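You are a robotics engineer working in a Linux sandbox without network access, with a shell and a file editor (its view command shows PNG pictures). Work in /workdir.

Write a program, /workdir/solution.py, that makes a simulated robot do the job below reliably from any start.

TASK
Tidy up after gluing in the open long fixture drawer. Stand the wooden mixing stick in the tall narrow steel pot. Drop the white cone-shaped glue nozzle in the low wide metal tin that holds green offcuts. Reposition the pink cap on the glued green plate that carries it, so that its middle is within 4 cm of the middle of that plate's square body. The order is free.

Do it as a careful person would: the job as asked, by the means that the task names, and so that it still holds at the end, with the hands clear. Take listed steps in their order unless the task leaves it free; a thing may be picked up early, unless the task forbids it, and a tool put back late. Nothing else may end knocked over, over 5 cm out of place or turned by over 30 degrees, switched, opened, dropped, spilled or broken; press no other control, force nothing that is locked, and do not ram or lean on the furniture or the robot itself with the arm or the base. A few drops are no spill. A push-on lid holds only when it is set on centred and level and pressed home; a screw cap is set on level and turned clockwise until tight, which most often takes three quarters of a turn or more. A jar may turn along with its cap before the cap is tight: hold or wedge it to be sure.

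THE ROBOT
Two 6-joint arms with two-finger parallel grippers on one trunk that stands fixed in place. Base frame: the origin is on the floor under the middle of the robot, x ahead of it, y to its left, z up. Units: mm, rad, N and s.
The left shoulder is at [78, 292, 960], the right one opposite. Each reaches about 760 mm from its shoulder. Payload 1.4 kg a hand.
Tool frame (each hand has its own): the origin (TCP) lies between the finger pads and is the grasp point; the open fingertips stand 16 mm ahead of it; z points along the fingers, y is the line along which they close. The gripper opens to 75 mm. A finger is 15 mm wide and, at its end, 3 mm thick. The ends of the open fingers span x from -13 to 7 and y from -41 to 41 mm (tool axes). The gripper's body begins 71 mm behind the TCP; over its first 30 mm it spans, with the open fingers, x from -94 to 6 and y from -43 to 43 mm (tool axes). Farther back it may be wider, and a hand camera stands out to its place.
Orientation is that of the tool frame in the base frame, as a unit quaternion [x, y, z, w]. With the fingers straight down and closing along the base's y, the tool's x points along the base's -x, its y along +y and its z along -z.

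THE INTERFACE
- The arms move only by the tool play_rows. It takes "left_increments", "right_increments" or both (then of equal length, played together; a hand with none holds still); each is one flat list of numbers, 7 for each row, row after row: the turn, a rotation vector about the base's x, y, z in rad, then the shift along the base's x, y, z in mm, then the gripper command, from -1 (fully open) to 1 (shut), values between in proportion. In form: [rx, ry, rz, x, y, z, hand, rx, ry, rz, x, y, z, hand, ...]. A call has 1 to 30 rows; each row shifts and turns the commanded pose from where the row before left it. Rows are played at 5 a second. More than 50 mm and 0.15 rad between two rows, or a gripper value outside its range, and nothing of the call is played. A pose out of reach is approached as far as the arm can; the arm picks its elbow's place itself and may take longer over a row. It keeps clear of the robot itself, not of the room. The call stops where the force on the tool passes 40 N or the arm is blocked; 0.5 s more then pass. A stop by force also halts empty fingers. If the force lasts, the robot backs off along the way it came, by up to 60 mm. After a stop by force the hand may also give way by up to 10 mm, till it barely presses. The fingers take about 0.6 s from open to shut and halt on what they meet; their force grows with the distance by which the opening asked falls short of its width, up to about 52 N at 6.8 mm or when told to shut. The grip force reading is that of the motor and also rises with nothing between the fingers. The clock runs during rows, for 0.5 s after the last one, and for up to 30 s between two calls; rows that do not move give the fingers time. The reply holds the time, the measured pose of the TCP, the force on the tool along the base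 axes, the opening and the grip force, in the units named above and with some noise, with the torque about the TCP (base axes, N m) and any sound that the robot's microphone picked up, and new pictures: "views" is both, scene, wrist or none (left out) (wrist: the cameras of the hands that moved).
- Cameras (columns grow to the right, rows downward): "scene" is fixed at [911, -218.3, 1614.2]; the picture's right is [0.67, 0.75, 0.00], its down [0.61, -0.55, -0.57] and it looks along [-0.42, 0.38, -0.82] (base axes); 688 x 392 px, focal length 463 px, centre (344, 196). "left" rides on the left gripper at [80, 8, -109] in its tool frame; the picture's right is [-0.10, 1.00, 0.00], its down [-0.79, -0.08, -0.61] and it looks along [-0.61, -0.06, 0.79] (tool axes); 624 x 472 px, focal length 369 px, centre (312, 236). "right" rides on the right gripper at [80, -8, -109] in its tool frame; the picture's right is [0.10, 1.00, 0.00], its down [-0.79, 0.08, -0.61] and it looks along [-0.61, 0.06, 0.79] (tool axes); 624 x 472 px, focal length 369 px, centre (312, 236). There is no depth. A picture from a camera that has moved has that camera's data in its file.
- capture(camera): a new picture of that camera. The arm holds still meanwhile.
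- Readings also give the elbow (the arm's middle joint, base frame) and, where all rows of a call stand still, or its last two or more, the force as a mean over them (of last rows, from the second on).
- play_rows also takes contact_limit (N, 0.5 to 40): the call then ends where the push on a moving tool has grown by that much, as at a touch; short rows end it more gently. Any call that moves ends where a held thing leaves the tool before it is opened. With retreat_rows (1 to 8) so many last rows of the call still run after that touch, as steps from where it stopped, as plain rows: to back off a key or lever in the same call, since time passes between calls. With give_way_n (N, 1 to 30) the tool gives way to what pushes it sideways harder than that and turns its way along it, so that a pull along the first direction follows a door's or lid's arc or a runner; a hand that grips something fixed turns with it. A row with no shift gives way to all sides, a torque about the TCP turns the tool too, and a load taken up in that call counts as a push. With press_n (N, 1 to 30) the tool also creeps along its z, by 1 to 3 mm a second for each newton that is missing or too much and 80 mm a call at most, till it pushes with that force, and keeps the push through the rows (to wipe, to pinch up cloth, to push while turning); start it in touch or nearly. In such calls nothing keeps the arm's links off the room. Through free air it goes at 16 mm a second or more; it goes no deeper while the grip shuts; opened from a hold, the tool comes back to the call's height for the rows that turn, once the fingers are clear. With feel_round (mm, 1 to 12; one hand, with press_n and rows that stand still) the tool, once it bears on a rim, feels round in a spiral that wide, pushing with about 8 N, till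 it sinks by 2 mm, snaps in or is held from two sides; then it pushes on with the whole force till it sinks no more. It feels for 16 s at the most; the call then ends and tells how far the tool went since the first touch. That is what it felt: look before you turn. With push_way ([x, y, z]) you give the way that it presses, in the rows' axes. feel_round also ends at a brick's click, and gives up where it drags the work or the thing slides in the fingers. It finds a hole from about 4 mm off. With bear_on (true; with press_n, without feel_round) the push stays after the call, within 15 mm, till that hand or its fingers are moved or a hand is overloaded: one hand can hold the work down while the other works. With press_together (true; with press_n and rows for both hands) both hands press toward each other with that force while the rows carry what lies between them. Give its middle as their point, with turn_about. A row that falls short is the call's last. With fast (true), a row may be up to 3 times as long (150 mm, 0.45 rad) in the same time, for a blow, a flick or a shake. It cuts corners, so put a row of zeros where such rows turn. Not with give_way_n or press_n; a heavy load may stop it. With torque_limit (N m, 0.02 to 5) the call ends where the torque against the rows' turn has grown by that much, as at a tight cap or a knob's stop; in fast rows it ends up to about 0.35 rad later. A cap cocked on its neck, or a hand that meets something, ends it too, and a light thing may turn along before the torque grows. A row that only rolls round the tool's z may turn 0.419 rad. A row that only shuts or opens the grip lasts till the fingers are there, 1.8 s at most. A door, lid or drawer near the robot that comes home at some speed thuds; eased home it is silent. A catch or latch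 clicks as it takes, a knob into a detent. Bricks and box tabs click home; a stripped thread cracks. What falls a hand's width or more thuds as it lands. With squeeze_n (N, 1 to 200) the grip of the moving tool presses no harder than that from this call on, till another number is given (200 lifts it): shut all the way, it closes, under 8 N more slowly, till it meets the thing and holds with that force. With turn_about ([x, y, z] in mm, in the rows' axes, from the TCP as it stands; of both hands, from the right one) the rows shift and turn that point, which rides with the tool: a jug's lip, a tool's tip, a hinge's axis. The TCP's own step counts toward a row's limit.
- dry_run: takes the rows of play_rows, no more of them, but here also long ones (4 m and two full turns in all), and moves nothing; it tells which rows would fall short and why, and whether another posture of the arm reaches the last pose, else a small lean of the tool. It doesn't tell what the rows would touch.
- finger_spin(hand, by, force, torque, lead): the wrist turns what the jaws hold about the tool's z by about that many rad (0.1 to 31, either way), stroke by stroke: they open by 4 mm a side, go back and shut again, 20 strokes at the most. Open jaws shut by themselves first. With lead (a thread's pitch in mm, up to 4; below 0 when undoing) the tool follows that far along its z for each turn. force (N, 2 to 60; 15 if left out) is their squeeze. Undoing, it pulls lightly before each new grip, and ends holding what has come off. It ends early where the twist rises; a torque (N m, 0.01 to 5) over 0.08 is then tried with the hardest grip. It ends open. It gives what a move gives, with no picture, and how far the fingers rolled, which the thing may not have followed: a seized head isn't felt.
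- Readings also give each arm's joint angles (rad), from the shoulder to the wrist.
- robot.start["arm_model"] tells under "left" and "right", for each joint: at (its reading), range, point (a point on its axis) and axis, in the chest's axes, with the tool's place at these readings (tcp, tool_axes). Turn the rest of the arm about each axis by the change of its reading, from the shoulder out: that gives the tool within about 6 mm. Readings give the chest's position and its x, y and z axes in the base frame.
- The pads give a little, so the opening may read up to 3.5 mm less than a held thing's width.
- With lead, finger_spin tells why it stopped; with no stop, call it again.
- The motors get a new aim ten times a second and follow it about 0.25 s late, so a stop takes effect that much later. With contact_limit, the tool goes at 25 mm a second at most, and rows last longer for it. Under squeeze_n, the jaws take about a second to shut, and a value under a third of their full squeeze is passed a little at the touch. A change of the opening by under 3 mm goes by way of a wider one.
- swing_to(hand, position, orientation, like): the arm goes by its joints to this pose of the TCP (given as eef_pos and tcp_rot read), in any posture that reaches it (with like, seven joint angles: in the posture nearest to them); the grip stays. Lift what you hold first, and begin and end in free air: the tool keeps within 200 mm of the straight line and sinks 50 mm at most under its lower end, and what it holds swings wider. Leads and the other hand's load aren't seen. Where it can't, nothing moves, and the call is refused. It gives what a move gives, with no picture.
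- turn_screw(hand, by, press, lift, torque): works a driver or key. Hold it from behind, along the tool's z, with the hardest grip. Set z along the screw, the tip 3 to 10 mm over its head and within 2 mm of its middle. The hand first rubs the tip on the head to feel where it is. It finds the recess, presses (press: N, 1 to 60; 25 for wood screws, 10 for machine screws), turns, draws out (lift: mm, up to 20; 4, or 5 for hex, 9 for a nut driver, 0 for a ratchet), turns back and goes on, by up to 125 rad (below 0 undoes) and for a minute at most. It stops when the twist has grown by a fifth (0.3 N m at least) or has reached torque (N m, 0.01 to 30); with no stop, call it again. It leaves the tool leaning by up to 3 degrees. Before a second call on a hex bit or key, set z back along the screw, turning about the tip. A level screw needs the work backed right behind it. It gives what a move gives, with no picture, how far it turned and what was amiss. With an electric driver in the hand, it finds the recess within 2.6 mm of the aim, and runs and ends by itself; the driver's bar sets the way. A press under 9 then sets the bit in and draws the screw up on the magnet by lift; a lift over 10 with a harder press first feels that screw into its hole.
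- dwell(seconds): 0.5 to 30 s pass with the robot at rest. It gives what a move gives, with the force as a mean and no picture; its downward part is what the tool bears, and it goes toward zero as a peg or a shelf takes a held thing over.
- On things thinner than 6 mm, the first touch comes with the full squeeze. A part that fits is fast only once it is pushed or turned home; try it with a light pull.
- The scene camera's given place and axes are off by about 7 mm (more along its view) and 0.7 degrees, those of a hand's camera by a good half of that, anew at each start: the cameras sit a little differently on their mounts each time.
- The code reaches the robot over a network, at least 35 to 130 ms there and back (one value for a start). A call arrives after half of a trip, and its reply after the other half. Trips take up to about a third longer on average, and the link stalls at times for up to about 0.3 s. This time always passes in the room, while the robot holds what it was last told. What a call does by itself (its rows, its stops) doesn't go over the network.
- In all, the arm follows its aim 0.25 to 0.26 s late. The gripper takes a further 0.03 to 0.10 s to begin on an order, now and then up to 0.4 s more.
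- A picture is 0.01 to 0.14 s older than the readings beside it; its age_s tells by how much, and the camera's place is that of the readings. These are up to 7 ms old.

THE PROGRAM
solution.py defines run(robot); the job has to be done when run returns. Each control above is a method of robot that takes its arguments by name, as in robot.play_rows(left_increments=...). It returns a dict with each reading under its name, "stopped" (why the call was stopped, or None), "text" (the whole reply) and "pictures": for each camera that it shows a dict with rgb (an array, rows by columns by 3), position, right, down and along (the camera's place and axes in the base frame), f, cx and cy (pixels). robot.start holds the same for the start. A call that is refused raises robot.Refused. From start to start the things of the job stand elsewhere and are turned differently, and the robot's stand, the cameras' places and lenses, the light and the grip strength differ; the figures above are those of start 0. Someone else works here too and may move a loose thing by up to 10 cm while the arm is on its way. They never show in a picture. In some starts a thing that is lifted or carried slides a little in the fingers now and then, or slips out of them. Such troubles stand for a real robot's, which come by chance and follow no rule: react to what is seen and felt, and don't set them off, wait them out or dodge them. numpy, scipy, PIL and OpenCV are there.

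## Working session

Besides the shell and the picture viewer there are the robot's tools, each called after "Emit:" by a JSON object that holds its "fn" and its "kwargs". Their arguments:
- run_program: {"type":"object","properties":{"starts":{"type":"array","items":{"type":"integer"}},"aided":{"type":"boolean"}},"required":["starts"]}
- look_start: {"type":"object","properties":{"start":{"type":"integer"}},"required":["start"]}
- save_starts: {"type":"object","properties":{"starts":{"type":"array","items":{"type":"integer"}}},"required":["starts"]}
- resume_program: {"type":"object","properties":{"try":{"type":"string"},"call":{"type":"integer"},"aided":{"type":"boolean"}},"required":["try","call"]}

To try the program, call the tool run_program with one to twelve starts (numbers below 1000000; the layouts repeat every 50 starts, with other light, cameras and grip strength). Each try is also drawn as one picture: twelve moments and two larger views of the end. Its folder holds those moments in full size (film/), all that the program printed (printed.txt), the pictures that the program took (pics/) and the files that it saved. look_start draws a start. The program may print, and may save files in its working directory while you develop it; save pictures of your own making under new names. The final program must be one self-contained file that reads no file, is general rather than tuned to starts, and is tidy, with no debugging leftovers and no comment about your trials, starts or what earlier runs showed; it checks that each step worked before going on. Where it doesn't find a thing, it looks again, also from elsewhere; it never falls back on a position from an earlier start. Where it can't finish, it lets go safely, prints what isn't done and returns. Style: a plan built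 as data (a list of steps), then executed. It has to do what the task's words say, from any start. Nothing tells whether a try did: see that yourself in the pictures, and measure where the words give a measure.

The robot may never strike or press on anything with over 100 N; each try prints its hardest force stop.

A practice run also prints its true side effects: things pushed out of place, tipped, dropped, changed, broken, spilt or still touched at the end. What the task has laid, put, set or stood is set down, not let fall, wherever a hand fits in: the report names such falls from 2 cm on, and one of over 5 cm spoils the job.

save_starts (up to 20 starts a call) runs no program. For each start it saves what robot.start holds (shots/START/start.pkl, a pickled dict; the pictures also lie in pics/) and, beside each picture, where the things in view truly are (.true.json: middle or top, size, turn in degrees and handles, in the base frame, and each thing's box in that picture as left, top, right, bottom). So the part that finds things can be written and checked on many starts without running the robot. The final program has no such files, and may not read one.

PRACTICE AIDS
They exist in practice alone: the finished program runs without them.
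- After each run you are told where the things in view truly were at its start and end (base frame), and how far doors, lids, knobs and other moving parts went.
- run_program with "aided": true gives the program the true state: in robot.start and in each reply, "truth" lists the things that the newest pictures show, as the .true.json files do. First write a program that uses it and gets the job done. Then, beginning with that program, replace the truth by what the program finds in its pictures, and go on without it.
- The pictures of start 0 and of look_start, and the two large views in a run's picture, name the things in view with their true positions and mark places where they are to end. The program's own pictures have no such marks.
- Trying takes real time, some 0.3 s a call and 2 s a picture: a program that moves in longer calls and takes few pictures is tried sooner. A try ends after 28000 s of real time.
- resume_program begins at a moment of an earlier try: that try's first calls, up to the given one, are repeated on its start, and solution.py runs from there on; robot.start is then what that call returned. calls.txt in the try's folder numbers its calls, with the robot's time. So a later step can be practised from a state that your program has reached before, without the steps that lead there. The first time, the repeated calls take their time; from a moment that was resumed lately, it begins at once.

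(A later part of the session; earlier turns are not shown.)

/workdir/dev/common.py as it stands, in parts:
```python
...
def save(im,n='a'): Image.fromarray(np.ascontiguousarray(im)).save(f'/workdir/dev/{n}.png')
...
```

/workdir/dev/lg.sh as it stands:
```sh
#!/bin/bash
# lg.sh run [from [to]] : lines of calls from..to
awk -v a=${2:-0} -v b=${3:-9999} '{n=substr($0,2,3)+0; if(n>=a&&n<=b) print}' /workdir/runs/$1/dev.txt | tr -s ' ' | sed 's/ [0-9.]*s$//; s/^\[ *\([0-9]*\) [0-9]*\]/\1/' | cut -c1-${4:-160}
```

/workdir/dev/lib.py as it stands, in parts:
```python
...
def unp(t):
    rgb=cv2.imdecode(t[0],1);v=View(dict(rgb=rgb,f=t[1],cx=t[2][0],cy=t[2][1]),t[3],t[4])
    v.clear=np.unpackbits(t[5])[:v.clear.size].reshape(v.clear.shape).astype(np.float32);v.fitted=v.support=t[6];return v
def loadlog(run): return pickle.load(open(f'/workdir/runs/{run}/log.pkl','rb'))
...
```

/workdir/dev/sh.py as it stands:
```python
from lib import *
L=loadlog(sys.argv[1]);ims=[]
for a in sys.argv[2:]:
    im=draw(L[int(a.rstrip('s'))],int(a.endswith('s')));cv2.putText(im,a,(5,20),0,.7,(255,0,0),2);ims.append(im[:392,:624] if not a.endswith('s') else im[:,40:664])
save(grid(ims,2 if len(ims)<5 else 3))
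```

Emit:
{"fn": "run_program", "kwargs": {"starts": [29,30,31,33], "aided": true}}

```text
start 29: the program ran to its end; ended at 733 s after 305 calls; force stops 0; side effects: none; picture: runs/022_start29/film.png
truly, at the start (base frame, mm): mixing stick middle [552.0, -50.0, 808.0], turned -45.0 degrees; stick pot middle [460.0, -25.0, 797.0], turned 30.0 degrees; glue nozzle middle [516.0, 89.0, 767.0], turned -45.0 degrees; scrap tin middle [649.0, 238.0, 785.0], turned -59.0 degrees; pink cap middle [688.0, 61.0, 815.0], turned -45.0 degrees; glued right-hand green plate middle [654.0, -58.0, 805.0], turned -45.0 degrees; sprue offcut middle [631.0, 237.0, 779.0], turned -59.0 degrees
truly, at the end (base frame, mm): mixing stick middle [440.0, -27.0, 837.0], turned 139.0 degrees; stick pot middle [460.0, -26.0, 797.0], turned 30.0 degrees; glue nozzle middle [650.0, 236.0, 789.0], turned -36.0 degrees; scrap tin middle [649.0, 237.0, 785.0], turned -59.0 degrees; pink cap middle [665.0, 55.0, 815.0], turned -37.0 degrees; glued right-hand green plate middle [655.0, -59.0, 805.0], turned -45.0 degrees; sprue offcut middle [659.0, 222.0, 779.0], turned -59.0 degrees; sprue offcut middle [631.0, 237.0, 779.0], turned -59.0 degrees; long fixture drawer middle [698.0, 173.0, 752.0], slid to 419.6 (shut 0.0, open 420.0); sprue offcut middle [658.0, 254.0, 779.0], turned -59.0 degrees; glued left-hand green plate middle [948.0, 236.0, 805.0], turned -45.0 degrees; rubber stamp middle [230.0, -675.0, 799.0], turned -40.0 degrees
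truly, parts that move: long fixture drawer slides from 0 (shut) to 420 (open) mm: 420 at the start, 419.6 to 420 on the way, 419.6 at the end
drop the glue nozzle in the tin: forced drop
set the pink cap on the plate's middle: forced drop
set the pink cap on the plate's middle: something holds the arm up
set the pink cap on the plate's middle: something holds the arm up
set the pink cap on the plate's middle: something holds the arm up
stand the mixing stick in the pot: forced drop
set the pink cap on the plate's middle: something holds the arm up
set the pink cap on the plate's middle: something holds the arm up
set the pink cap on the plate's middle: something holds the arm up
set the pink cap on the plate's middle: something holds the arm up
not done: set the pink cap on the plate's middle

start 30: the program ran to its end; ended at 433 s after 160 calls; force stops 0; side effects: none; picture: runs/022_start30/film.png
truly, at the start (base frame, mm): mixing stick middle [552.0, 20.0, 808.0], turned -45.0 degrees; stick pot middle [420.0, 65.0, 797.0], turned -142.0 degrees; glue nozzle middle [516.0, 160.0, 767.0], turned -45.0 degrees; scrap tin middle [607.0, 274.0, 785.0], turned 118.0 degrees; pink cap middle [688.0, 132.0, 815.0], turned -45.0 degrees; glued right-hand green plate middle [654.0, 13.0, 805.0], turned -45.0 degrees; short fixture drawer middle [556.0, -498.0, 750.0], slid to 0.0 (shut 0.0, open 420.0); sprue offcut middle [597.0, 259.0, 779.0], turned 118.0 degrees; sprue offcut middle [598.0, 290.0, 779.0], turned 118.0 degrees; ink pad middle [297.0, -700.0, 768.0], turned -45.0 degrees; sprue offcut middle [625.0, 274.0, 779.0], turned 118.0 degrees; glued left-hand green plate middle [665.0, -571.0, 805.0], turned -45.0 degrees
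truly, at the end (base frame, mm): mixing stick middle [417.0, 48.0, 831.0], turned -10.0 degrees; stick pot middle [420.0, 65.0, 797.0], turned -142.0 degrees; glue nozzle middle [606.0, 272.0, 790.0], turned -91.0 degrees; scrap tin middle [607.0, 274.0, 785.0], turned 119.0 degrees; pink cap middle [686.0, 43.0, 815.0], turned -59.0 degrees; glued right-hand green plate middle [655.0, 13.0, 805.0], turned -45.0 degrees; sprue offcut middle [597.0, 259.0, 779.0], turned 118.0 degrees; sprue offcut middle [627.0, 275.0, 780.0], turned 118.0 degrees; sprue offcut middle [598.0, 290.0, 779.0], turned 118.0 degrees; long fixture drawer middle [698.0, 244.0, 752.0], slid to 419.9 (shut 0.0, open 420.0); short fixture drawer middle [556.0, -498.0, 750.0], slid to 0.0 (shut 0.0, open 420.0); glued left-hand green plate middle [948.0, 307.0, 805.0], turned -45.0 degrees; ink pad middle [297.0, -700.0, 768.0], turned -45.0 degrees; glued left-hand green plate middle [665.0, -571.0, 805.0], turned -45.0 degrees
truly, parts that move: short fixture drawer slides from 0 (shut) to 420 (open) mm: 0 at the start, 0 to 0 on the way, 0 at the end; long fixture drawer slides from 0 (shut) to 420 (open) mm: 420 at the start, 419.9 to 420 on the way, 419.9 at the end
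drop the glue nozzle in the tin: forced drop
set the pink cap on the plate's middle: forced drop
stand the mixing stick in the pot: forced drop
all done

start 31: the program ran to its end; ended at 3489 s after 1061 calls; force stops 0; side effects: stick pot tipped; stick pot was pushed out of place; pink cap is still touched; picture: runs/022_start31/film.png
truly, at the start (base frame, mm): mixing stick middle [482.0, 20.0, 808.0], turned -45.0 degrees; stick pot middle [355.0, 62.0, 797.0], turned -108.0 degrees; glue nozzle middle [445.0, 160.0, 767.0], turned -45.0 degrees; scrap tin middle [525.0, 257.0, 785.0], turned 104.0 degrees; pink cap middle [618.0, 132.0, 815.0], turned -45.0 degrees; glued right-hand green plate middle [583.0, 13.0, 805.0], turned -45.0 degrees; short fixture drawer middle [485.0, -498.0, 750.0], slid to 0.0 (shut 0.0, open 420.0); glued left-hand green plate middle [594.0, -571.0, 805.0], turned -45.0 degrees; sprue offcut middle [513.0, 244.0, 779.0], turned 104.0 degrees; sprue offcut middle [521.0, 274.0, 779.0], turned 104.0 degrees; sprue offcut middle [543.0, 252.0, 779.0], turned 104.0 degrees; long fixture drawer middle [627.0, 244.0, 752.0], slid to 420.0 (shut 0.0, open 420.0)
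truly, at the end (base frame, mm): mixing stick middle [485.0, 21.0, 808.0], turned -47.0 degrees; stick pot middle [324.0, 72.0, 788.0], turned -38.0 degrees; glue nozzle middle [496.0, 247.0, 817.0], turned -173.0 degrees; scrap tin middle [525.0, 257.0, 785.0], turned 104.0 degrees; pink cap middle [523.0, 162.0, 904.0], turned 177.0 degrees; glued right-hand green plate middle [584.0, 12.0, 805.0], turned -45.0 degrees; sprue offcut middle [513.0, 244.0, 779.0], turned 104.0 degrees; sprue offcut middle [543.0, 252.0, 779.0], turned 104.0 degrees; sprue offcut middle [521.0, 274.0, 779.0], turned 104.0 degrees; long fixture drawer middle [627.0, 244.0, 752.0], slid to 419.9 (shut 0.0, open 420.0); short fixture drawer middle [485.0, -498.0, 750.0], slid to 0.0 (shut 0.0, open 420.0); glued left-hand green plate middle [594.0, -571.0, 805.0], turned -45.0 degrees; glued left-hand green plate middle [878.0, 307.0, 805.0], turned -45.0 degrees
truly, parts that move: short fixture drawer slides from 0 (shut) to 420 (open) mm: 0 at the start, 0 to 0 on the way, 0 at the end; long fixture drawer slides from 0 (shut) to 420 (open) mm: 420 at the start, 419.9 to 420 on the way, 419.9 at the end
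drop the glue nozzle in the tin: forced drop
set the pink cap on the plate's middle: forced drop
set the pink cap on the plate's middle: not found: pink cap
set the pink cap on the plate's middle: not found: pink cap
stand the mixing stick in the pot: not found: pink cap
stand the mixing stick in the pot: not found: steel pot
stand the mixing stick in the pot: not found: steel pot, pink cap
stand the mixing stick in the pot: not found: steel pot
stand the mixing stick in the pot: not found: pink cap
stand the mixing stick in the pot: the mixing stick is not in the hand
stand the mixing stick in the pot: not found: steel pot
set the pink cap on the plate's middle: not found: pink cap
set the pink cap on the plate's middle: not found: pink cap
set the pink cap on the plate's middle: not found: pink cap
set the pink cap on the plate's middle: not found: pink cap
stand the mixing stick in the pot: not found: pink cap
stand the mixing stick in the pot: not found: steel pot
stand the mixing stick in the pot: there is no room to look from
stand the mixing stick in the pot: not found: steel pot
stand the mixing stick in the pot: there is no room to look from
stand the mixing stick in the pot: not found: steel pot
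stand the mixing stick in the pot: there is no room to look from
not done: set the pink cap on the plate's middle; stand the mixing stick in the pot

start 33: the program ran to its end; ended at 368 s after 143 calls; force stops 0; side effects: none; picture: runs/022_start33/film.png
truly, at the start (base frame, mm): mixing stick middle [517.0, -15.0, 808.0], turned -45.0 degrees; stick pot middle [387.0, 65.0, 797.0], turned 162.0 degrees; glue nozzle middle [480.0, 125.0, 767.0], turned -45.0 degrees; scrap tin middle [582.0, 235.0, 785.0], turned 71.0 degrees; pink cap middle [653.0, 97.0, 815.0], turned -45.0 degrees; glued right-hand green plate middle [619.0, -23.0, 805.0], turned -45.0 degrees; sprue offcut middle [564.0, 232.0, 779.0], turned 71.0 degrees; sprue offcut middle [588.0, 252.0, 779.0], turned 71.0 degrees; sprue offcut middle [594.0, 222.0, 779.0], turned 71.0 degrees
truly, at the end (base frame, mm): mixing stick middle [404.0, 71.0, 831.0], turned 111.0 degrees; stick pot middle [388.0, 65.0, 797.0], turned 162.0 degrees; glue nozzle middle [579.0, 236.0, 790.0], turned -20.0 degrees; scrap tin middle [582.0, 235.0, 785.0], turned 71.0 degrees; pink cap middle [651.0, 3.0, 815.0], turned -29.0 degrees; glued right-hand green plate middle [619.0, -23.0, 805.0], turned -45.0 degrees; sprue offcut middle [588.0, 253.0, 779.0], turned 71.0 degrees; long fixture drawer middle [662.0, 208.0, 752.0], slid to 419.9 (shut 0.0, open 420.0); rubber stamp middle [194.0, -640.0, 799.0], turned -40.0 degrees; glued left-hand green plate middle [913.0, 271.0, 805.0], turned -45.0 degrees; short fixture drawer middle [520.0, -533.0, 750.0], slid to 0.0 (shut 0.0, open 420.0)
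truly, parts that move: short fixture drawer slides from 0 (shut) to 420 (open) mm: 0 at the start, 0 to 0 on the way, 0 at the end; long fixture drawer slides from 0 (shut) to 420 (open) mm: 420 at the start, 419.9 to 420 on the way, 419.9 at the end
drop the glue nozzle in the tin: forced drop
set the pink cap on the plate's middle: forced drop
stand the mixing stick in the pot: forced drop
all done
```

```bash
cd /workdir; dev/lg.sh 022_start29 62 135 140 | grep -v "steel pot\|scrap tin" | head -60; echo; dev/lg.sh 022_start31 15 85 140 | grep -v "search_nearby" | head -50
```

```text
62 miss [-0. -0. 0.4 -0.4 0.4 -0.5] [-1.6 0.9 -1.6]
63 TRUE moved glue nozzle [-204.4 49.7 767. ] -> [-199.4 50.4 767. ] [ 0.1 -1. -0.1]
63 grip 0 -> 19.7
65 put [-214.1 183.5 828. ] z [0.08, 0.8, -0.6] axis [-0.0, -0.77, -0.64] gap 16 room 47
67 look 17 sup 93 fits 18 [-213 182 888]
67 put [-214.1 183.5 828. ] z [0.08, 0.8, -0.6] axis [-0.0, -0.77, -0.64] gap 16 room 46
71 miss [ 0. 0. 0.4 -0.1 -0.1 -0.1] [-0.9 -1.2 -2.3]
76 look 18 sup 84 fits 19 [-191 119 885]
76 is_in_vessel glue nozzle 2 0.19 err [ 2.9 13.2 -1.4] 73deg
76 grasp [-62.2 68.7 820.1] z [0.88, 0.23, -0.42] y [-0.26, 0.97, 0.0] hold [4.3 0. 2.9] gap 12 room 57
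78 look 19 sup 107 fits 20 [-115 55 866]
78 search_nearby pink cap 2 0.34 err [-1.8 1.7 0. ] 0deg
78 grasp [-62.2 68.7 820.1] z [0.88, 0.23, -0.42] y [-0.26, 0.97, 0.0] hold [4.3 0. 2.9] gap 12 room 56
83 miss [ 0.1 0.1 0.2 -0.6 0.4 -0. ] [ 0.3 0.6 -0.3]
84 grip 0 -> 72.4
86 put [ -9.8 3.7 821.1] z [0.83, 0.36, -0.42] axis [-0.0, 0.0, 1.0] gap 13 room 32
86 FORCED DROP at [-115.2 55.4 865. ]
89 PRINT set the pink cap on the plate's middle: forced drop
90 TRUE moved pink cap [-110.3 54.7 859. ] -> [-62.9 42.6 815. ] [0. 0. 1.]
93 look 20 sup 44 fits 21 [-10 -33 881]
93 search_over pink cap 2 0.81 err [-0.2 -1. 0. ] 0deg
96 look 21 sup 83 fits 22 [-119 22 860]
96 search_over pink cap 2 0.86 err [-0. 0.6 0. ] 0deg
98 look 22 sup 84 fits 23 [-108 -25 911]
98 search_over pink cap 3 0.88 err [0.2 0.4 0. ] 0deg
98 grasp [-63.6 43. 820.1] z [0.91, 0.0, -0.42] y [0.0, 1.0, 0.0] hold [4.3 0. 2.9] gap 12 room 58
100 look 23 sup 101 fits 24 [-119 42 867]
100 search_nearby pink cap 2 0.34 err [-2.5 0. 0. ] 0deg
100 search_nearby mixing stick 2 0.50 err [-5.8 7.9 -0.5] 9deg
100 grasp [-63.6 43. 820.1] z [0.91, 0.0, -0.42] y [0.0, 1.0, 0.0] hold [4.3 0. 2.9] gap 12 room 57
107 TRUE moved pink cap [-60.1 44.1 815. ] -> [-48.1 44.8 815. ] [0. 0. 1.]
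107 miss [ 0.1 0.5 0.3 0.9 0.3 -0.2] [ -3.7 -2.4 -10.6]
108 miss [ 0.1 0.4 0.5 0.9 0.2 -0.1] [ -4.4 -2.4 -10.4]
109 miss [-0. 0.4 0.4 0.9 -0. -0. ] [ -4.4 -2.4 -10.1]
109 PRINT set the pink cap on the plate's middle: something holds the arm up
110 TRUE moved pink cap [-47.4 45.5 815. ] -> [-72.1 36.3 815. ] [0. 0. 1.]
110 miss [-0.3 -0.9 -0.3 -1.2 -0.7 0.7] [ 4.5 3.1 14.9]
112 miss [-0.2 0.1 -1.5 -0.5 0.2 -0.5] [ 5.9 3.6 10.1]
113 miss [ 0. 0.2 -1.6 0.3 0.1 0. ] [4.4 0.5 7.7]
116 look 24 sup 56 fits 25 [-70 -35 911]
116 search_over pink cap 2 0.79 err [-0.9 -0. 0. ] 0deg
118 look 25 sup 83 fits 26 [-128 16 879]
118 search_over pink cap 2 0.81 err [-1.3 0.5 0. ] 0deg
122 look 26 sup 83 fits 27 [-79 11 918]
122 search_over pink cap 3 0.82 err [ 0. -1.1 0. ] 0deg
122 grasp [-72.7 34.5 820.1] z [0.64, 0.64, -0.42] y [-0.71, 0.71, 0.0] hold [4.3 0. 2.9] gap 12 room 67
124 look 27 sup 129 fits 28 [-110 -3 868]
124 search_nearby pink cap 2 0.34 err [ 2.1 -1.2 0. ] 0deg
124 grasp [-72.7 34.5 820.1] z [0.64, 0.64, -0.42] y [-0.71, 0.71, 0.0] hold [4.3 0. 2.9] gap 12 room 66
127 TRUE moved pink cap [-72.1 36.3 815. ] -> [-69.3 37.7 815. ] [0. 0. 1.]
131 TRUE moved pink cap [-68.6 38.4 815. ] -> [-58.7 45.5 815. ] [0. 0. 1.]
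131 miss [-0. 0.6 0.4 0.6 0. 0.4] [ -4.5 -1.4 -11.1]
132 miss [-0. 0.4 0.5 0.8 -0.1 0.1] [ -4.8 -1.7 -10.6]
133 miss [-0. 0.4 0.3 1.2 -0.1 0.2] [ -4.9 -1.8 -10.2]
133 PRINT set the pink cap on the plate's middle: something holds the arm up
134 TRUE moved pink cap [-58. 46.2 815. ] -> [-72.8 44.1 815. ] [0. 0. 1.]
134 miss [ 0.1 -0.9 -0.9 -0.9 0. -0.4] [ 8.2 1.2 17.3]

15 look 5 sup 97 fits 6 [-189 -165 903]
15 search_over steel pot 5 0.68 err [-0.5 0. 0.5] 0deg
15 grasp [-205.2 1.9 781.8] z [0.08, 0.18, -0.98] y [-1.0, -0.02, -0.09] hold [35. 0. 9.1] gap 11 room 125
17 look 6 sup 28 fits 7 [-208 -5 846]
17 grasp [-206.1 3. 781.8] z [0.08, 0.18, -0.98] y [-1.0, -0.04, -0.09] hold [35. 0. 9.1] gap 10 room 126
22 miss [-0. 0.1 -0.3 0.1 0.1 0. ] [1. 1.1 0.5]
23 grip 0 -> 19.7
25 put [-231.3 105.6 826.7] z [-0.35, 0.6, -0.72] axis [0.54, -0.54, -0.64] gap 12 room 48
25 FORCED DROP at [-207.2 -4.5 847.3]
28 PRINT drop the glue nozzle in the tin: forced drop
29 TRUE moved glue nozzle [-204.8 -39.4 835. ] -> [-228.1 64.6 817. ] [-0.8 0.6 -0.1]
32 look 7 sup 70 fits 8 [-211 95 882]
32 is_in_vessel glue nozzle 2 0.16 err [ 0.2 11.5 -26.5] 52deg
32 grasp [-62.1 68.7 823.3] z [0.35, 0.61, -0.71] y [-0.87, 0.5, 0.0] hold [4.8 0. 6.8] gap 16 room 66
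34 look 8 sup 179 fits 9 [-92 17 867]
34 grasp [-61. 66.5 823.3] z [0.35, 0.61, -0.71] y [-0.87, 0.5, 0.0] hold [4.8 0. 6.8] gap 16 room 63
38 miss [-0. -0.3 0.9 -0.2 -0.1 0.1] [-2.4 -1.1 -1.5]
40 grip 0 -> 72.6
42 put [ -1.3 3.4 824.3] z [0.65, 0.28, -0.71] axis [-0.0, 0.0, 1.0] gap 17 room 56
42 FORCED DROP at [-90.3 17.7 868.6]
45 PRINT set the pink cap on the plate's middle: forced drop
46 TRUE moved pink cap [-87.4 22.8 862. ] -> [-38.6 13.6 820. ] [-0.1 -0.1 1. ]
49 look 9 sup 63 fits 5 [-20 0 887]
49 search_over pink cap 2 0.50 err [ 5.8 -4.8 -5. ] 9deg
51 look 10 sup 70 fits 6 [-47 37 896]
51 search_over pink cap 2 0.46 err [ 4.6 -3.2 -5. ] 9deg
53 look 11 sup 86 fits 7 [-77 40 896]
53 search_over pink cap 3 0.55 err [ 4.7 -3.2 -5. ] 9deg
53 grasp [-34.6 9.2 823.3] z [0.35, 0.61, -0.71] y [-0.87, 0.5, 0.0] hold [4.8 0. 6.8] gap 16 room 54
55 look 12 sup 190 fits 8 [-62 -41 869]
55 grasp [-34.6 9.2 823.3] z [0.35, 0.61, -0.71] y [-0.87, 0.5, 0.0] hold [4.8 0. 6.8] gap 16 room 55
58 TRUE moved pink cap [-38.6 13.6 820. ] -> [-35.1 14.4 820. ] [-0.1 -0.1 1. ]
60 miss [-0. 0.1 -0.1 0.1 0.3 -0.1] [-0.5 1. -0.3]
61 grip 0 -> 73.6
63 put [ -1.3 3.4 824.3] z [0.65, 0.28, -0.71] axis [-0.0, 0.0, 1.0] gap 17 room 59
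65 look 13 sup 72 fits 9 [ -2 5 859]
65 put [ -1.3 3.4 824.3] z [0.65, 0.28, -0.71] axis [-0.0, 0.0, 1.0] gap 17 room 60
68 miss [-0.2 -0.2 0.6 -0.5 -0.5 -0. ] [-1.1 0.1 -1.1]
70 TRUE moved pink cap [ 1.7 8.7 822. ] -> [-25.9 -1.9 824. ] [-0.1 -0.1 1. ]
71 TRUE moved pink cap [-25.9 -1.9 824. ] -> [-28. -2.6 858. ] [-0.1 -0.1 1. ]
73 TRUE moved pink cap [-28. -2.6 859. ] -> [-36.5 3. 867. ] [ 0.4 -0.6 0.7]
74 look 14 sup 67 fits 10 [-37 2 870]
74 search_over pink cap 2 0.18 err [ 39.6 74.6 -52. ] 47deg
75 TRUE moved pink cap [-36.5 3. 867. ] -> [-79.6 70.2 894. ] [ 0.9 -0.4 0.3]
76 look 15 sup 61 fits 11 [-80 72 898]
76 search_over pink cap 2 0.31 err [ -0.5 -9.8 -79. ] 74deg
77 TRUE moved pink cap [-79.6 70.2 894. ] -> [-124.9 77.3 887. ] [ 0.2 -0.8 0.5]
78 look 16 sup 64 fits 12 [-127 78 890]
78 search_over pink cap 3 0.18 err [ -11.2 -18.5 -114. ] 57deg
79 TRUE moved pink cap [-124.9 77.3 887. ] -> [-127.7 -110.8 867. ] [-0.5 -0.3 0.8]
```

```bash
cd /workdir; grep -n -B4 -A1 -m1 "TRUE moved stick pot" runs/022_start31/dev.txt | tr -s ' ' | cut -c1-150; grep -h "grip 0" runs/02[02]*/dev.txt | awk '$NF>60{printf "%s ",$NF}'; echo; dev/lg.sh 022_start30 0 999 130 | grep -E "FORCED|TRUE|search_over mix|MISS"; echo; dev/lg.sh 022_start33 0 999 130 | grep -E "FORCED|TRUE|search_over mix|MISS"; cd dev; python sh.py 022_start31 14 16s; python -c "
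from lib import *
L=loadlog('022_start29');v=unp(L[23]['views'][0]);w=unp(loadlog('022_start31')[14]['views'][0]);save(np.hstack([v.rgb,w.rgb]))"
```

```text
233-[194 572] TRUE moved pink cap [-224.6 291.5 863. ] -> [-196.3 304.3 872. ] [-0.6 0.5 0.6]
234-[195 573] TRUE moved pink cap [-196.3 304.3 872. ] -> [-197. 303.6 868. ] [-0.6 0.5 0.6]
235-[196 574] look 64 sup 84 fits 60 [-200 301 870]
236-[196 574] search_over pink cap 5 0.29 err [ -11.5 -496.3 -95. ] 50deg 0.5s
237:[197 582] TRUE moved stick pot [-196.3 -165.3 797. ] -> [-197.7 -190.7 807. ] [-0.5 -0.3 0.8]
238-[197 582] TRUE moved pink cap [-197. 303.6 868. ] -> [-199.1 -223.2 864. ] [-0.2 1. 0.2]
70.6 72.4 71.2 70.6 70.6 71.0 71.0 71.0 70.9 72.1 71.4 73.6 72.4 72.2 72.4 71.2 72.6 73.6 71.6 71.8 72.1 
1 search_over mixing stick 1 0.28 err [-1.7 2.5 -0.5] 1deg
7 search_over mixing stick 4 0.64 err [-0.5 1.9 -0.5] 0deg
11 search_over mixing stick 5 0.75 err [-0.3 0.6 -0.5] 1deg
25 FORCED DROP at [-206.7 -2.5 846.4]
29 TRUE moved glue nozzle [-203.9 -35.6 833. ] -> [-203.9 -30. 767. ] [ 0. -1. -0.1]
91 FORCED DROP at [-110.9 47.8 864.3]
95 TRUE moved pink cap [-108.4 47.1 859. ] -> [ 0.5 4.7 815. ] [0. 0. 1.]
112 FORCED DROP at [ -88.4 -150.4 880.8]
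116 TRUE moved mixing stick [ -85.8 -107.1 869. ] -> [ -90.7 -116.3 808. ] [ 0.1 -1. 0. ]
128 search_over mixing stick 2 0.82 err [-1.6 -2.5 -0.5] 1deg
130 search_over mixing stick 3 0.79 err [-1.5 0.1 -0.5] 0deg
143 MISSING ['steel pot']

2 search_over mixing stick 1 0.46 err [ 2. 2.8 -0.5] 0deg
7 TRUE moved pink cap [-60.3 70.2 815. ] -> [-49.7 41.2 815. ] [0. 0. 1.]
8 search_over mixing stick 4 0.77 err [ 0.4 1.2 -0.5] 0deg
11 search_over mixing stick 5 0.81 err [ 0.2 0.7 -0.5] 0deg
30 FORCED DROP at [-214.3 134.9 887.8]
34 TRUE moved glue nozzle [-209.5 111.9 862. ] -> [-210.9 116.2 791. ] [ 0.3 -0.7 -0.6]
49 FORCED DROP at [-54.9 38.9 841.1]
53 TRUE moved pink cap [-46.9 38.4 834. ] -> [-87.9 18.6 816. ] [-0. -0. 1.]
96 FORCED DROP at [-92.9 -50.6 879.2]
100 TRUE moved mixing stick [ -89.3 -100.2 870. ] -> [-180.5 -75.4 764. ] [0.1 1. 0. ]
112 search_over mixing stick 2 0.65 err [-0.1 2.9 1.5] 0deg
112 search_over mixing stick 2 0.80 err [ 11.6 -25.9 60.5] 54deg
114 search_over mixing stick 3 0.64 err [-0.4 0.4 1.5] 0deg
114 search_over mixing stick 3 0.55 err [-29. -28.6 57.6] 55deg
```

View /workdir/dev/a.png

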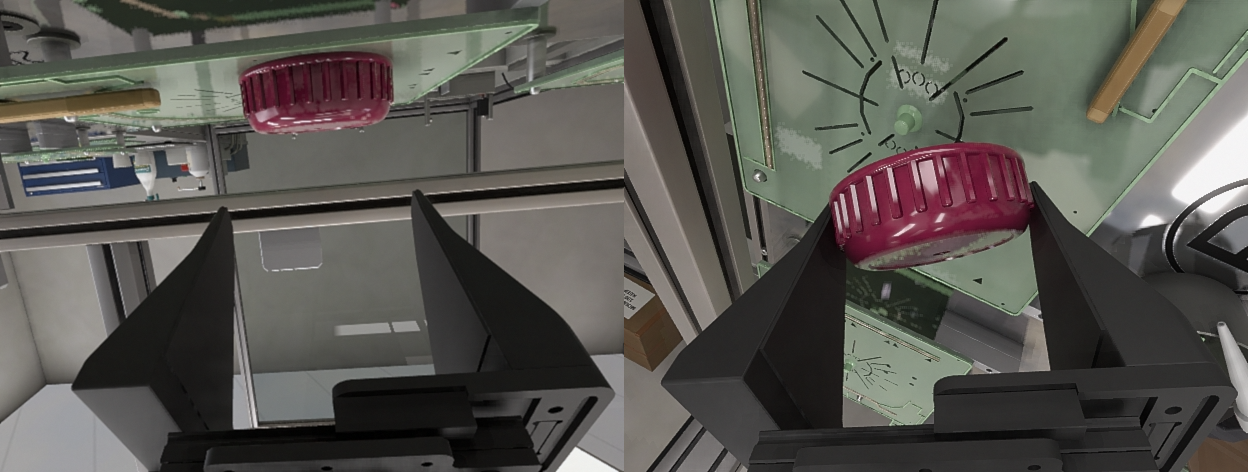

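```bash
cd /workdir && wc -l src/*.py && cat src/a_head.py && cat src/g_plan.py
```

```text
  109 src/a_head.py
  229 src/b_view.py
  268 src/c_arm.py
  261 src/d_things.py
  230 src/e_bench.py
  274 src/f_errands.py
   47 src/g_plan.py
   72 src/z_dev.py
 1490 total
"""Tidies the long fixture drawer: nozzle into the tin, cap to the plate's middle, stick into the pot.

All places are in the drawer's frame: the origin lies on the room's floor under the middle of the square
body of the plate that carries the cap, x points into the machine, y along the drawer, z up (mm, rad).
"""
import itertools
from collections import namedtuple
from functools import cached_property

import cv2
import numpy as np
from scipy.ndimage import gaussian_filter1d, maximum_filter1d, minimum_filter1d, uniform_filter1d
from scipy.spatial.transform import Rotation

UP = np.array([0.0, 0.0, 1.0])

# The fixture.
FLOOR_Z, PLATE_Z = 760.0, 802.0
PLATES = [np.array([(-111, 122.5), (111.5, 122.5), (111.5, -122.5), (-72, -122.5), (-72, -200), (-111, -200)]),
          np.array([(-111, 215), (-111, 537), (-72, 537), (-72, 460), (111.5, 460), (111.5, 215)])]
NUB = np.array([0.0, 8.0])
DRAWER = np.array([(-323, -230, 700), (160, 530, FLOOR_Z)])
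OVERHEAD = np.array([[(63, -760, 866), (93, 600, 896)],      # cross bar
                     [(63, -175, 896), (93, -145, 1700)],    # post
                     [(93, -40, 870), (110, 50, 940)]])      # block on the bar
BLOCKS = np.array([[(-146, y, 760), (-100, y + 24, 798)] for y in (-111, 100, 213, 424)], float)
FURNITURE = np.concatenate([OVERHEAD, BLOCKS, [
    DRAWER,
    [(-329, -238, 700), (-323, 537, 866)],                   # clear front panel
    [(-111, -122, 790), (111, 122, PLATE_Z)],                # the plates and their tabs
    [(-111, -200, 797), (-72, -122, PLATE_Z)],
    [(-111, 215, 790), (111, 537, PLATE_Z)]]])
RAIL_X = -261.0


class Trouble(Exception):
    """A step did not go as it should."""


# ---------------------------------------------------------------- geometry

def unit(v):
    return v / np.maximum(np.linalg.norm(v, axis=-1, keepdims=True), 1e-9)


def dot(a, b):
    return (a * b).sum(-1)


def length(v):
    return np.linalg.norm(v, axis=-1)


def vec(*parts):
    return np.stack(np.broadcast_arrays(*parts), -1).astype(float)


def heading(angle):
    return vec(np.cos(angle), np.sin(angle), 0)


def turn(rotvec):
    rotvec = np.asarray(rotvec, float)
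    return Rotation.from_rotvec(rotvec.reshape(-1, 3)).as_matrix().reshape(rotvec.shape + (3,))


def turn_between(first, second):
    """The rotation vector that takes the first axes to the second."""
    both = second @ np.swapaxes(first, -1, -2)
    return Rotation.from_matrix(both.reshape(-1, 3, 3)).as_rotvec().reshape(both.shape[:-1])


def apply(axes, v):
    return (axes @ np.asarray(v, float)[..., None])[..., 0]


def unapply(axes, v):
    return apply(np.swapaxes(axes, -1, -2), v)


def frames(z, y):
    """Axes with this z, and y as near as can be to the given one."""
    z, y = np.broadcast_arrays(unit(z), y)
    y = unit(y - z * dot(y, z)[..., None])
    return np.stack([np.cross(y, z), y, z], -1)


def combinations(*values):
    return np.stack(np.meshgrid(*values, indexing="ij"), -1).reshape(-1, len(values)).astype(float)


def ground_at(places):
    """The height of what lies under these places in the drawer."""
    x, y = places[..., 0], places[..., 1]
    on_body = (abs(x) < 111) & ((abs(y) < 122) | (abs(y - 337) < 122))
    on_tab = (abs(x + 91.5) < 19.5) & ((abs(y + 161) < 40) | (abs(y - 498) < 40))
    return np.where(on_body | on_tab, PLATE_Z, FLOOR_Z)


def box_distance(points, boxes):
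    nearest = np.full(points.shape[:-1], np.inf, np.float32)
    x, y, z = np.moveaxis(points, -1, 0).astype(np.float32)
    for middle, half in zip(boxes.mean(1).astype(np.float32), (np.diff(boxes, axis=1)[:, 0] / 2).astype(np.float32)):
        a, b, c = abs(x - middle[0]) - half[0], abs(y - middle[1]) - half[1], abs(z - middle[2]) - half[2]
        outside = np.sqrt(np.maximum(a, 0) ** 2 + np.maximum(b, 0) ** 2 + np.maximum(c, 0) ** 2)
        nearest = np.minimum(nearest, outside + np.minimum(np.maximum(a, np.maximum(b, c)), 0))
    return nearest


# ---------------------------------------------------------------- the plan

Step = namedtuple("Step", "title action check needed recover give_up", defaults=(False, None, None))
TRIES, ROUNDS = 4, 2


def make_plan(bench):
    errands = [DropNozzle(bench, bench.nozzle, bench.tin), CentreCap(bench, bench.cap), StandStick(bench, bench.stick, bench.pot)]
    return [Step("park the right hand", bench.make_room, bench.has_room, needed=True),
            Step("find the drawer", bench.find_drawer, lambda: bench.arm is not None, needed=True),
            Step("survey the drawer", bench.survey, lambda: bench.arm.fits >= 3, needed=True),
            *(Step(errand.title, errand.carry_out, errand.is_done, False, errand.recover, errand.give_up) for errand in errands),
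            Step("take the hand away", bench.withdraw, bench.is_clear)]


def perform(step, troubles):
    """Tries a step until its check holds, and tells whether it does."""
    def attempt(part):
        try:
            return part() if part else None
        except troubles as trouble:
            print(f"{step.title}: {trouble}")
            if part is not step.recover:
                attempt(step.recover)

    for _ in range(TRIES):
        attempt(step.action)
        if attempt(step.check):
            return True
    attempt(step.give_up)
    return False


def run(robot):
    plan = make_plan(Bench(robot))
    left = list(plan)
    for _ in range(ROUNDS):
        for step in list(left):
            if perform(step, (Trouble, robot.Refused, ValueError)):
                left.remove(step)
            elif step.needed:
                break
        if not left:
            print("all done")
            return
        left = [step for step in plan if step in left or step is plan[-1]]
    print("not done:", "; ".join(step.title for step in left[:-1]) or left[0].title)
```

```bash
cd /workdir && cat src/f_errands.py
```

```text
# ---------------------------------------------------------------- the three parts of the job

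def lowest_tip(places, axes, opening):
    corners = both_fingers(TIP_CORNERS, opening + 5)
    return places[:, 2] + (axes[:, 2] @ corners.T).min(-1)


class Errand:
    """Picks up one thing and puts it where it belongs."""
    title, opening, release, widths, squeeze = "", OPEN, OPEN, (0, OPEN), 20
    topples = 0.0     # how far the thing may move once it is let go
    slip_off = 0.0    # how far the opened fingers draw back level before they rise

    def __init__(self, bench, thing, vessel=None):
        self.bench, self.thing, self.vessel = bench, thing, vessel
        self.taken_from, self.tried = None, False

    def grasps(self):
        """The tool's places and axes, the ways back from there, the costs, and the thing's axis for each grasp."""
        raise NotImplementedError

    def rests(self):
        """The middles and axes that the thing may be let go at, the ways back from there, and the costs."""
        raise NotImplementedError

    def is_in_place(self):
        raise NotImplementedError

    def is_done(self):
        return not self.bench.held and (not self.vessel or self.vessel.middle is not None) and self.is_in_place()

    def slipped_off(self, places, axes):
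        return places - self.slip_off * (unit(axes[..., 2] * [1, 1, 0]) - 0.15 * UP)

    def rate(self, path, axes, costs, opening):
        """Adds to the costs for little room at the places of each path; also gives the joints at its last."""
        joints, room = self.bench.arm.solve(np.array(path), axes)
        room, gaps = room.min(0), np.full(len(costs), -1.0)
        gaps[room > 0] = self.bench.gaps(joints[:, room > 0], opening, without=[self.thing]).min(0)
        costs = costs + 25 * np.exp(-gaps.clip(0) / 4) + 15 * np.exp(-room.clip(0) / 10)
        return np.where(gaps > 0, costs, np.inf), joints[-1]

    def best_put(self, hold, joints, stay=1.5):
        """The cost, the tool's place and axes, and the way back for putting down what is held so."""
        middles, ways_along, ways, costs = (np.repeat(part, 24, 0) for part in self.rests())
        spins = turn(UP * np.resize(np.arange(24) * np.pi / 12, (len(costs), 1)))
        axes = frames(ways_along, [0.6, 0.8, 0.01]) @ spins @ frames(hold[1], [0, 1, 0]).T
        places = middles - axes @ hold[0]
        costs, before = self.rate([self.slipped_off(places, axes), *np.linspace(places, places + ways, 4)], axes, costs, self.release)
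        costs = costs + stay * length(before - joints)
        best = costs.argmin()
        return costs[best], places[best], axes[best], ways[best]

    def best_grasp(self, stay):
        """The grasp that is easiest together with its put; stay weighs the way from where the arm is."""
        places, axes, ways, costs, thing_axes = self.grasps()
        costs, before = self.rate(np.linspace(places, places + ways, 4), axes, costs, self.opening)
        costs = costs + stay * length(before - self.bench.arm.wanted)
        costs[costs < np.inf] += 30 * np.exp(-self.bench.free_gaps(before[costs < np.inf]) / 5)
        best, puts = (np.inf,), {}
        for index in np.argsort(costs):
            if costs[index] >= best[0]:
                break
            hold = (self.thing.middle - places[index]) @ axes[index] * [1, 0, 1], unit(thing_axes[index] @ axes[index] * [1, 0, 1])
            key = (*np.round(hold[1], 1), round(hold[0] @ hold[1] / 5))
            if key not in puts:
                puts[key] = self.best_put(hold, before[index])[0]
            if costs[index] + puts[key] < best[0]:
                best = costs[index] + puts[key], places[index], axes[index], ways[index], hold
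        if best[0] == np.inf:
            raise Trouble(f"there is no room to take the {self.thing.name} and put it down")
        return best[1:]

    def come_before(self, choose, target):
        """Goes to the start of the chosen way in, and looks there, until the target is known to be in its place
        and the choice made anew begins where the hand is."""
        bench, arm = self.bench, self.bench.arm
        choice = choose(False)
        for _ in range(5):
            place, axes, way = choice[:3]
            bench.travel(arm.solve(place + way, axes)[0])
            bench.look()
            self.check_grip()
            gone = bench.missing(target)
            if gone:
                target = None
                bench.survey(gone)
            choice = choose(not gone)
            place, axes, way = choice[:3]
            here, turned = arm.pose()
            if not gone and length(place + way - here) < 25 and length(turn_between(turned, axes)) < 0.2:
                arm.line(place + way, axes, 10)
                bench.way_out = place + way, axes
                return choice
        raise Trouble(f"the hand does not get into place for the {self.thing.name}")

    def check_grip(self):
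        if self.bench.held and not self.widths[0] < self.bench.arm.opening < self.widths[1]:
            raise Trouble(f"the {self.thing.name} is not in the hand")

    def go_in(self, place, axes, way):
        self.bench.arm.line(place + 14 * unit(way), axes, 10)
        self.bench.arm.settle(1.7)
        self.bench.arm.line(place, axes, 4)

    def pick_up(self):
        bench, arm = self.bench, self.bench.arm
        place, axes, way, hold = self.come_before(lambda stay: self.best_grasp(40 if stay else 1), self.thing)
        arm.set_grip(self.opening, 2)
        self.thing.handled = True
        self.go_in(place, axes, way)
        arm.settle(2.5, tries=2)
        arm.set_grip(0, 6, squeeze_n=self.squeeze)
        bench.held, bench.hold, self.taken_from = self.thing, hold, (place, axes, way)
        self.check_grip()
        arm.line(place + 22 * UP, axes, 6)
        bench.back_out()
        self.check_grip()

    def choose_put(self, stay):
        cost, *put = self.best_put(self.bench.hold, self.bench.arm.wanted, 40 if stay else 1.5)
        if cost == np.inf:
            raise Trouble(f"there is no room to put the {self.thing.name} down")
        return put

    def let_go_at(self, place, axes, way):
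        bench, arm = self.bench, self.bench.arm
        self.go_in(place, axes, way)
        self.check_grip()
        self.thing.place_at(place + axes @ bench.hold[0], axes @ bench.hold[1], self.topples)
        arm.set_grip(self.release, 5)
        bench.held = None
        if self.slip_off:
            arm.line(self.slipped_off(place, axes), axes, 6)
            bench.way_out = self.slipped_off(place, axes) + way, axes
        bench.back_out()
        arm.set_grip(OPEN, 2)

    def carry_out(self):
        bench = self.bench
        sought = [thing for thing in (self.vessel, self.thing) if thing in bench.loose_things() and (self.tried or thing.middle is None)]
        self.tried = True
        if sought:
            bench.survey(sought)
        if not bench.held:
            self.pick_up()
        self.let_go_at(*self.come_before(self.choose_put, self.vessel))

    def recover(self):
        """After trouble: leaves the tight place, and opens a hand that has lost its load."""
        bench, arm = self.bench, self.bench.arm
        if bench.held and not self.widths[0] < arm.opening < self.widths[1]:
            bench.held = None
            arm.set_grip(max(self.opening, arm.opening), 3)
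        bench.back_out()
        if not bench.held:
            arm.set_grip(OPEN, 3)

    def give_up(self):
        """Sets a thing that is still held down where it was taken."""
        if self.bench.held:
            place, axes, way = self.taken_from
            self.bench.travel(self.bench.arm.solve(place + way, axes)[0])
            self.bench.way_out = place + way, axes
            self.let_go_at(place + 2 * UP, axes, way)


class RodErrand(Errand):
    """Grips a rod across, at station along its axis, with the lower fingertip at least tip_gap above the ground."""
    station, tip_gap, ends, tip_opening = 0.0, 0.0, [1], 0.0

    def grasps(self):
        end, side, tilt, lean = combinations(self.ends, [-1, 1], np.radians(np.arange(-30, 61, 10)),
                                             np.radians(np.arange(-40, 41, 5))).T[..., None]
        axis = end * self.thing.axis
        level = unit(axis * [1, 1, 0])
        axes = turn(level * lean) @ frames(np.sin(tilt) * level - np.cos(tilt) * UP, side * np.cross(UP, level))
        gripped = self.thing.middle + self.station * axis
        places, inward = gripped - axes @ PAD, apply(turn(level * lean), -UP)
        ground = np.where(gripped[:, 2] > PLATE_Z, np.maximum(ground_at(gripped), ground_at(self.thing.middle)), FLOOR_Z)
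        rise = (ground + self.tip_gap - lowest_tip(places, axes, self.tip_opening)).clip(0)
        places = places + inward * (rise / inward[:, 2])[:, None]
        return places, axes, 65 * unit(UP - axes[..., 2]), (25 * lean ** 2 + 3 * tilt ** 2)[:, 0], axis

    def is_in_vessel(self, trials, steps, inside):
        """Whether the rod shows in one of these poses in the vessel, from one side or another."""
        bench, views = self.bench, []
        self.thing.stowed = True
        for _ in range(3):
            bench.look_at(self.vessel.middle + UP * self.vessel.height / 2, views)
            views.append(bench.views[0])
            if self.vessel in bench.missing():
                bench.survey([self.vessel])
                views = bench.views[:1]
            bench.shade(views + bench.views[1:])
            match, middle, axis = self.thing.best_of(views + bench.views[1:], trials, steps, inside, self.thing.slack + 0.5)
            if match >= self.thing.faint:
                self.thing.place_at(middle, axis, self.topples / 3)
                return True
        self.thing.stowed = False
        return False


class DropNozzle(RodErrand):
    title, opening, release, widths = "drop the glue nozzle in the tin", 38.0, 36.0, (12, 26)
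    station, tip_gap, tip_opening = -36.5, 3.0, 38.0

    def rests(self):
        bearing, pitch = combinations(np.radians(np.arange(0, 360, 15)), np.radians([40, 50, 60])).T
        axis = heading(bearing) * np.cos(pitch)[:, None] - UP * np.sin(pitch)[:, None]
        tip = self.vessel.middle * [1, 1, 0] + 30 * heading(bearing) + (FLOOR_Z + 9) * UP
        lane = tip[:, None] + apply(turn(UP * bearing[:, None])[:, None], combinations([-16, -11, -6], [-5, 0, 5], [8, 18]))
        offcuts = np.min([np.where(view.seen(view.pixel(lane), length(lane - view.place)) > 0.5, view.at(view.near_green, lane), 1)
                          for view in self.vessel.views], 0)
        return tip - self.thing.half * axis, axis, np.tile(62 * UP, (len(pitch), 1)), 12 * (pitch - 0.7) + 12 * offcuts.mean(1)

    def is_in_place(self):
        def inside(trials):
            pitch = trials[:, 4:].clip(-0.75, 0.75)
            play = 50 - self.thing.half * np.cos(pitch)
            offset = trials[:, :2] / np.maximum(length(trials[:, :2])[:, None] / play, 1)
            height = FLOOR_Z + 3 + self.thing.half * abs(np.sin(pitch)) + trials[:, 2:3].clip(0, 16)
            return np.c_[self.vessel.middle[:2] + offset, height], heading(trials[:, 3]) * np.cos(pitch) - UP * np.sin(pitch)

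        trials = combinations(range(-16, 17, 4), range(-16, 17, 4), [2, 8, 14],
                              np.radians(np.arange(0, 360, 8)), np.radians(np.arange(-40, 41, 10)))
        return self.is_in_vessel(trials, [4, 4, 4, 0.1, 0.1], inside)


class StandStick(RodErrand):
    title, opening, release, widths = "stand the mixing stick in the pot", 26.0, 45.0, (3, 13)
    station, tip_gap, ends, tip_opening, topples = -42.0, -1.5, [-1, 1], 8.0, 45.0

    def rests(self):
        bearing, lean = np.r_[[(0, 0)], combinations(np.radians(np.arange(0, 360, 45)), np.radians([9, 18]))].T
        axis = heading(bearing) * np.sin(lean)[:, None] - UP * np.cos(lean)[:, None]
        foot = self.vessel.middle + axis * (FLOOR_Z + 6 - self.vessel.middle[2]) / axis[:, 2:]
        return foot - self.thing.half * axis, axis, -92 * axis, 40 * lean ** 2

    def is_in_place(self):
        def inside(trials):
            foot, mouth = (part / np.maximum(length(part) / 24, 1)[:, None] for part in np.split(trials, 2, 1))
            axis = unit(np.c_[foot - mouth, np.full(len(foot), 6 - self.vessel.height)])
            return np.c_[self.vessel.middle[:2] + foot, np.full(len(foot), FLOOR_Z + 6)] - self.thing.half * axis, axis

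        return self.is_in_vessel(combinations(*[np.arange(-24, 25, 4)] * 4), [4] * 4, inside)


class CentreCap(Errand):
    title, widths, slip_off = "set the pink cap on the plate's middle", (62, 74), 30.0

    def grasps(self):
        bearing, side, tilt = combinations(np.radians(np.arange(0, 360, 7.5)), [-1, 1], np.radians(np.arange(5, 66, 5))).T
        ahead = heading(bearing)
        axes = frames(ahead * np.sin(tilt)[:, None] - UP * np.cos(tilt)[:, None], side[:, None] * np.cross(UP, ahead))
        places = self.thing.middle - axes @ (PAD * [1, 1, 0])
        places[:, 2] += ground_at(self.thing.middle) + 5 - lowest_tip(places, axes, OPEN)
        return places, axes, 45 * UP - 55 * ahead, 4 * (tilt - 0.5) ** 2, np.tile(UP, (len(tilt), 1))

    def rests(self):
        spots = NUB + combinations([-17, -9, 0, 9], [-12, -4, 4])
        middles, axes = self.thing.lying(spots)
        gaps = np.min([np.full(len(spots), 99)] + [thing.distance(middles) - self.thing.radius for thing in self.bench.loose_things()
                                                   if thing is not self.thing and thing.middle is not None], 0)
        costs = np.where(gaps > 4, 0.1 * length(spots) + 0.1 * length(spots - NUB), np.inf)
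        return middles + UP, axes, np.tile(36 * UP, (len(spots), 1)), costs

    def is_in_place(self):
        bench = self.bench
        bench.look_at(UP * PLATE_Z)
        bench.shade(bench.views)
        return bench.find(self.thing, bench.views) and length(self.thing.middle[:2]) < 33
```

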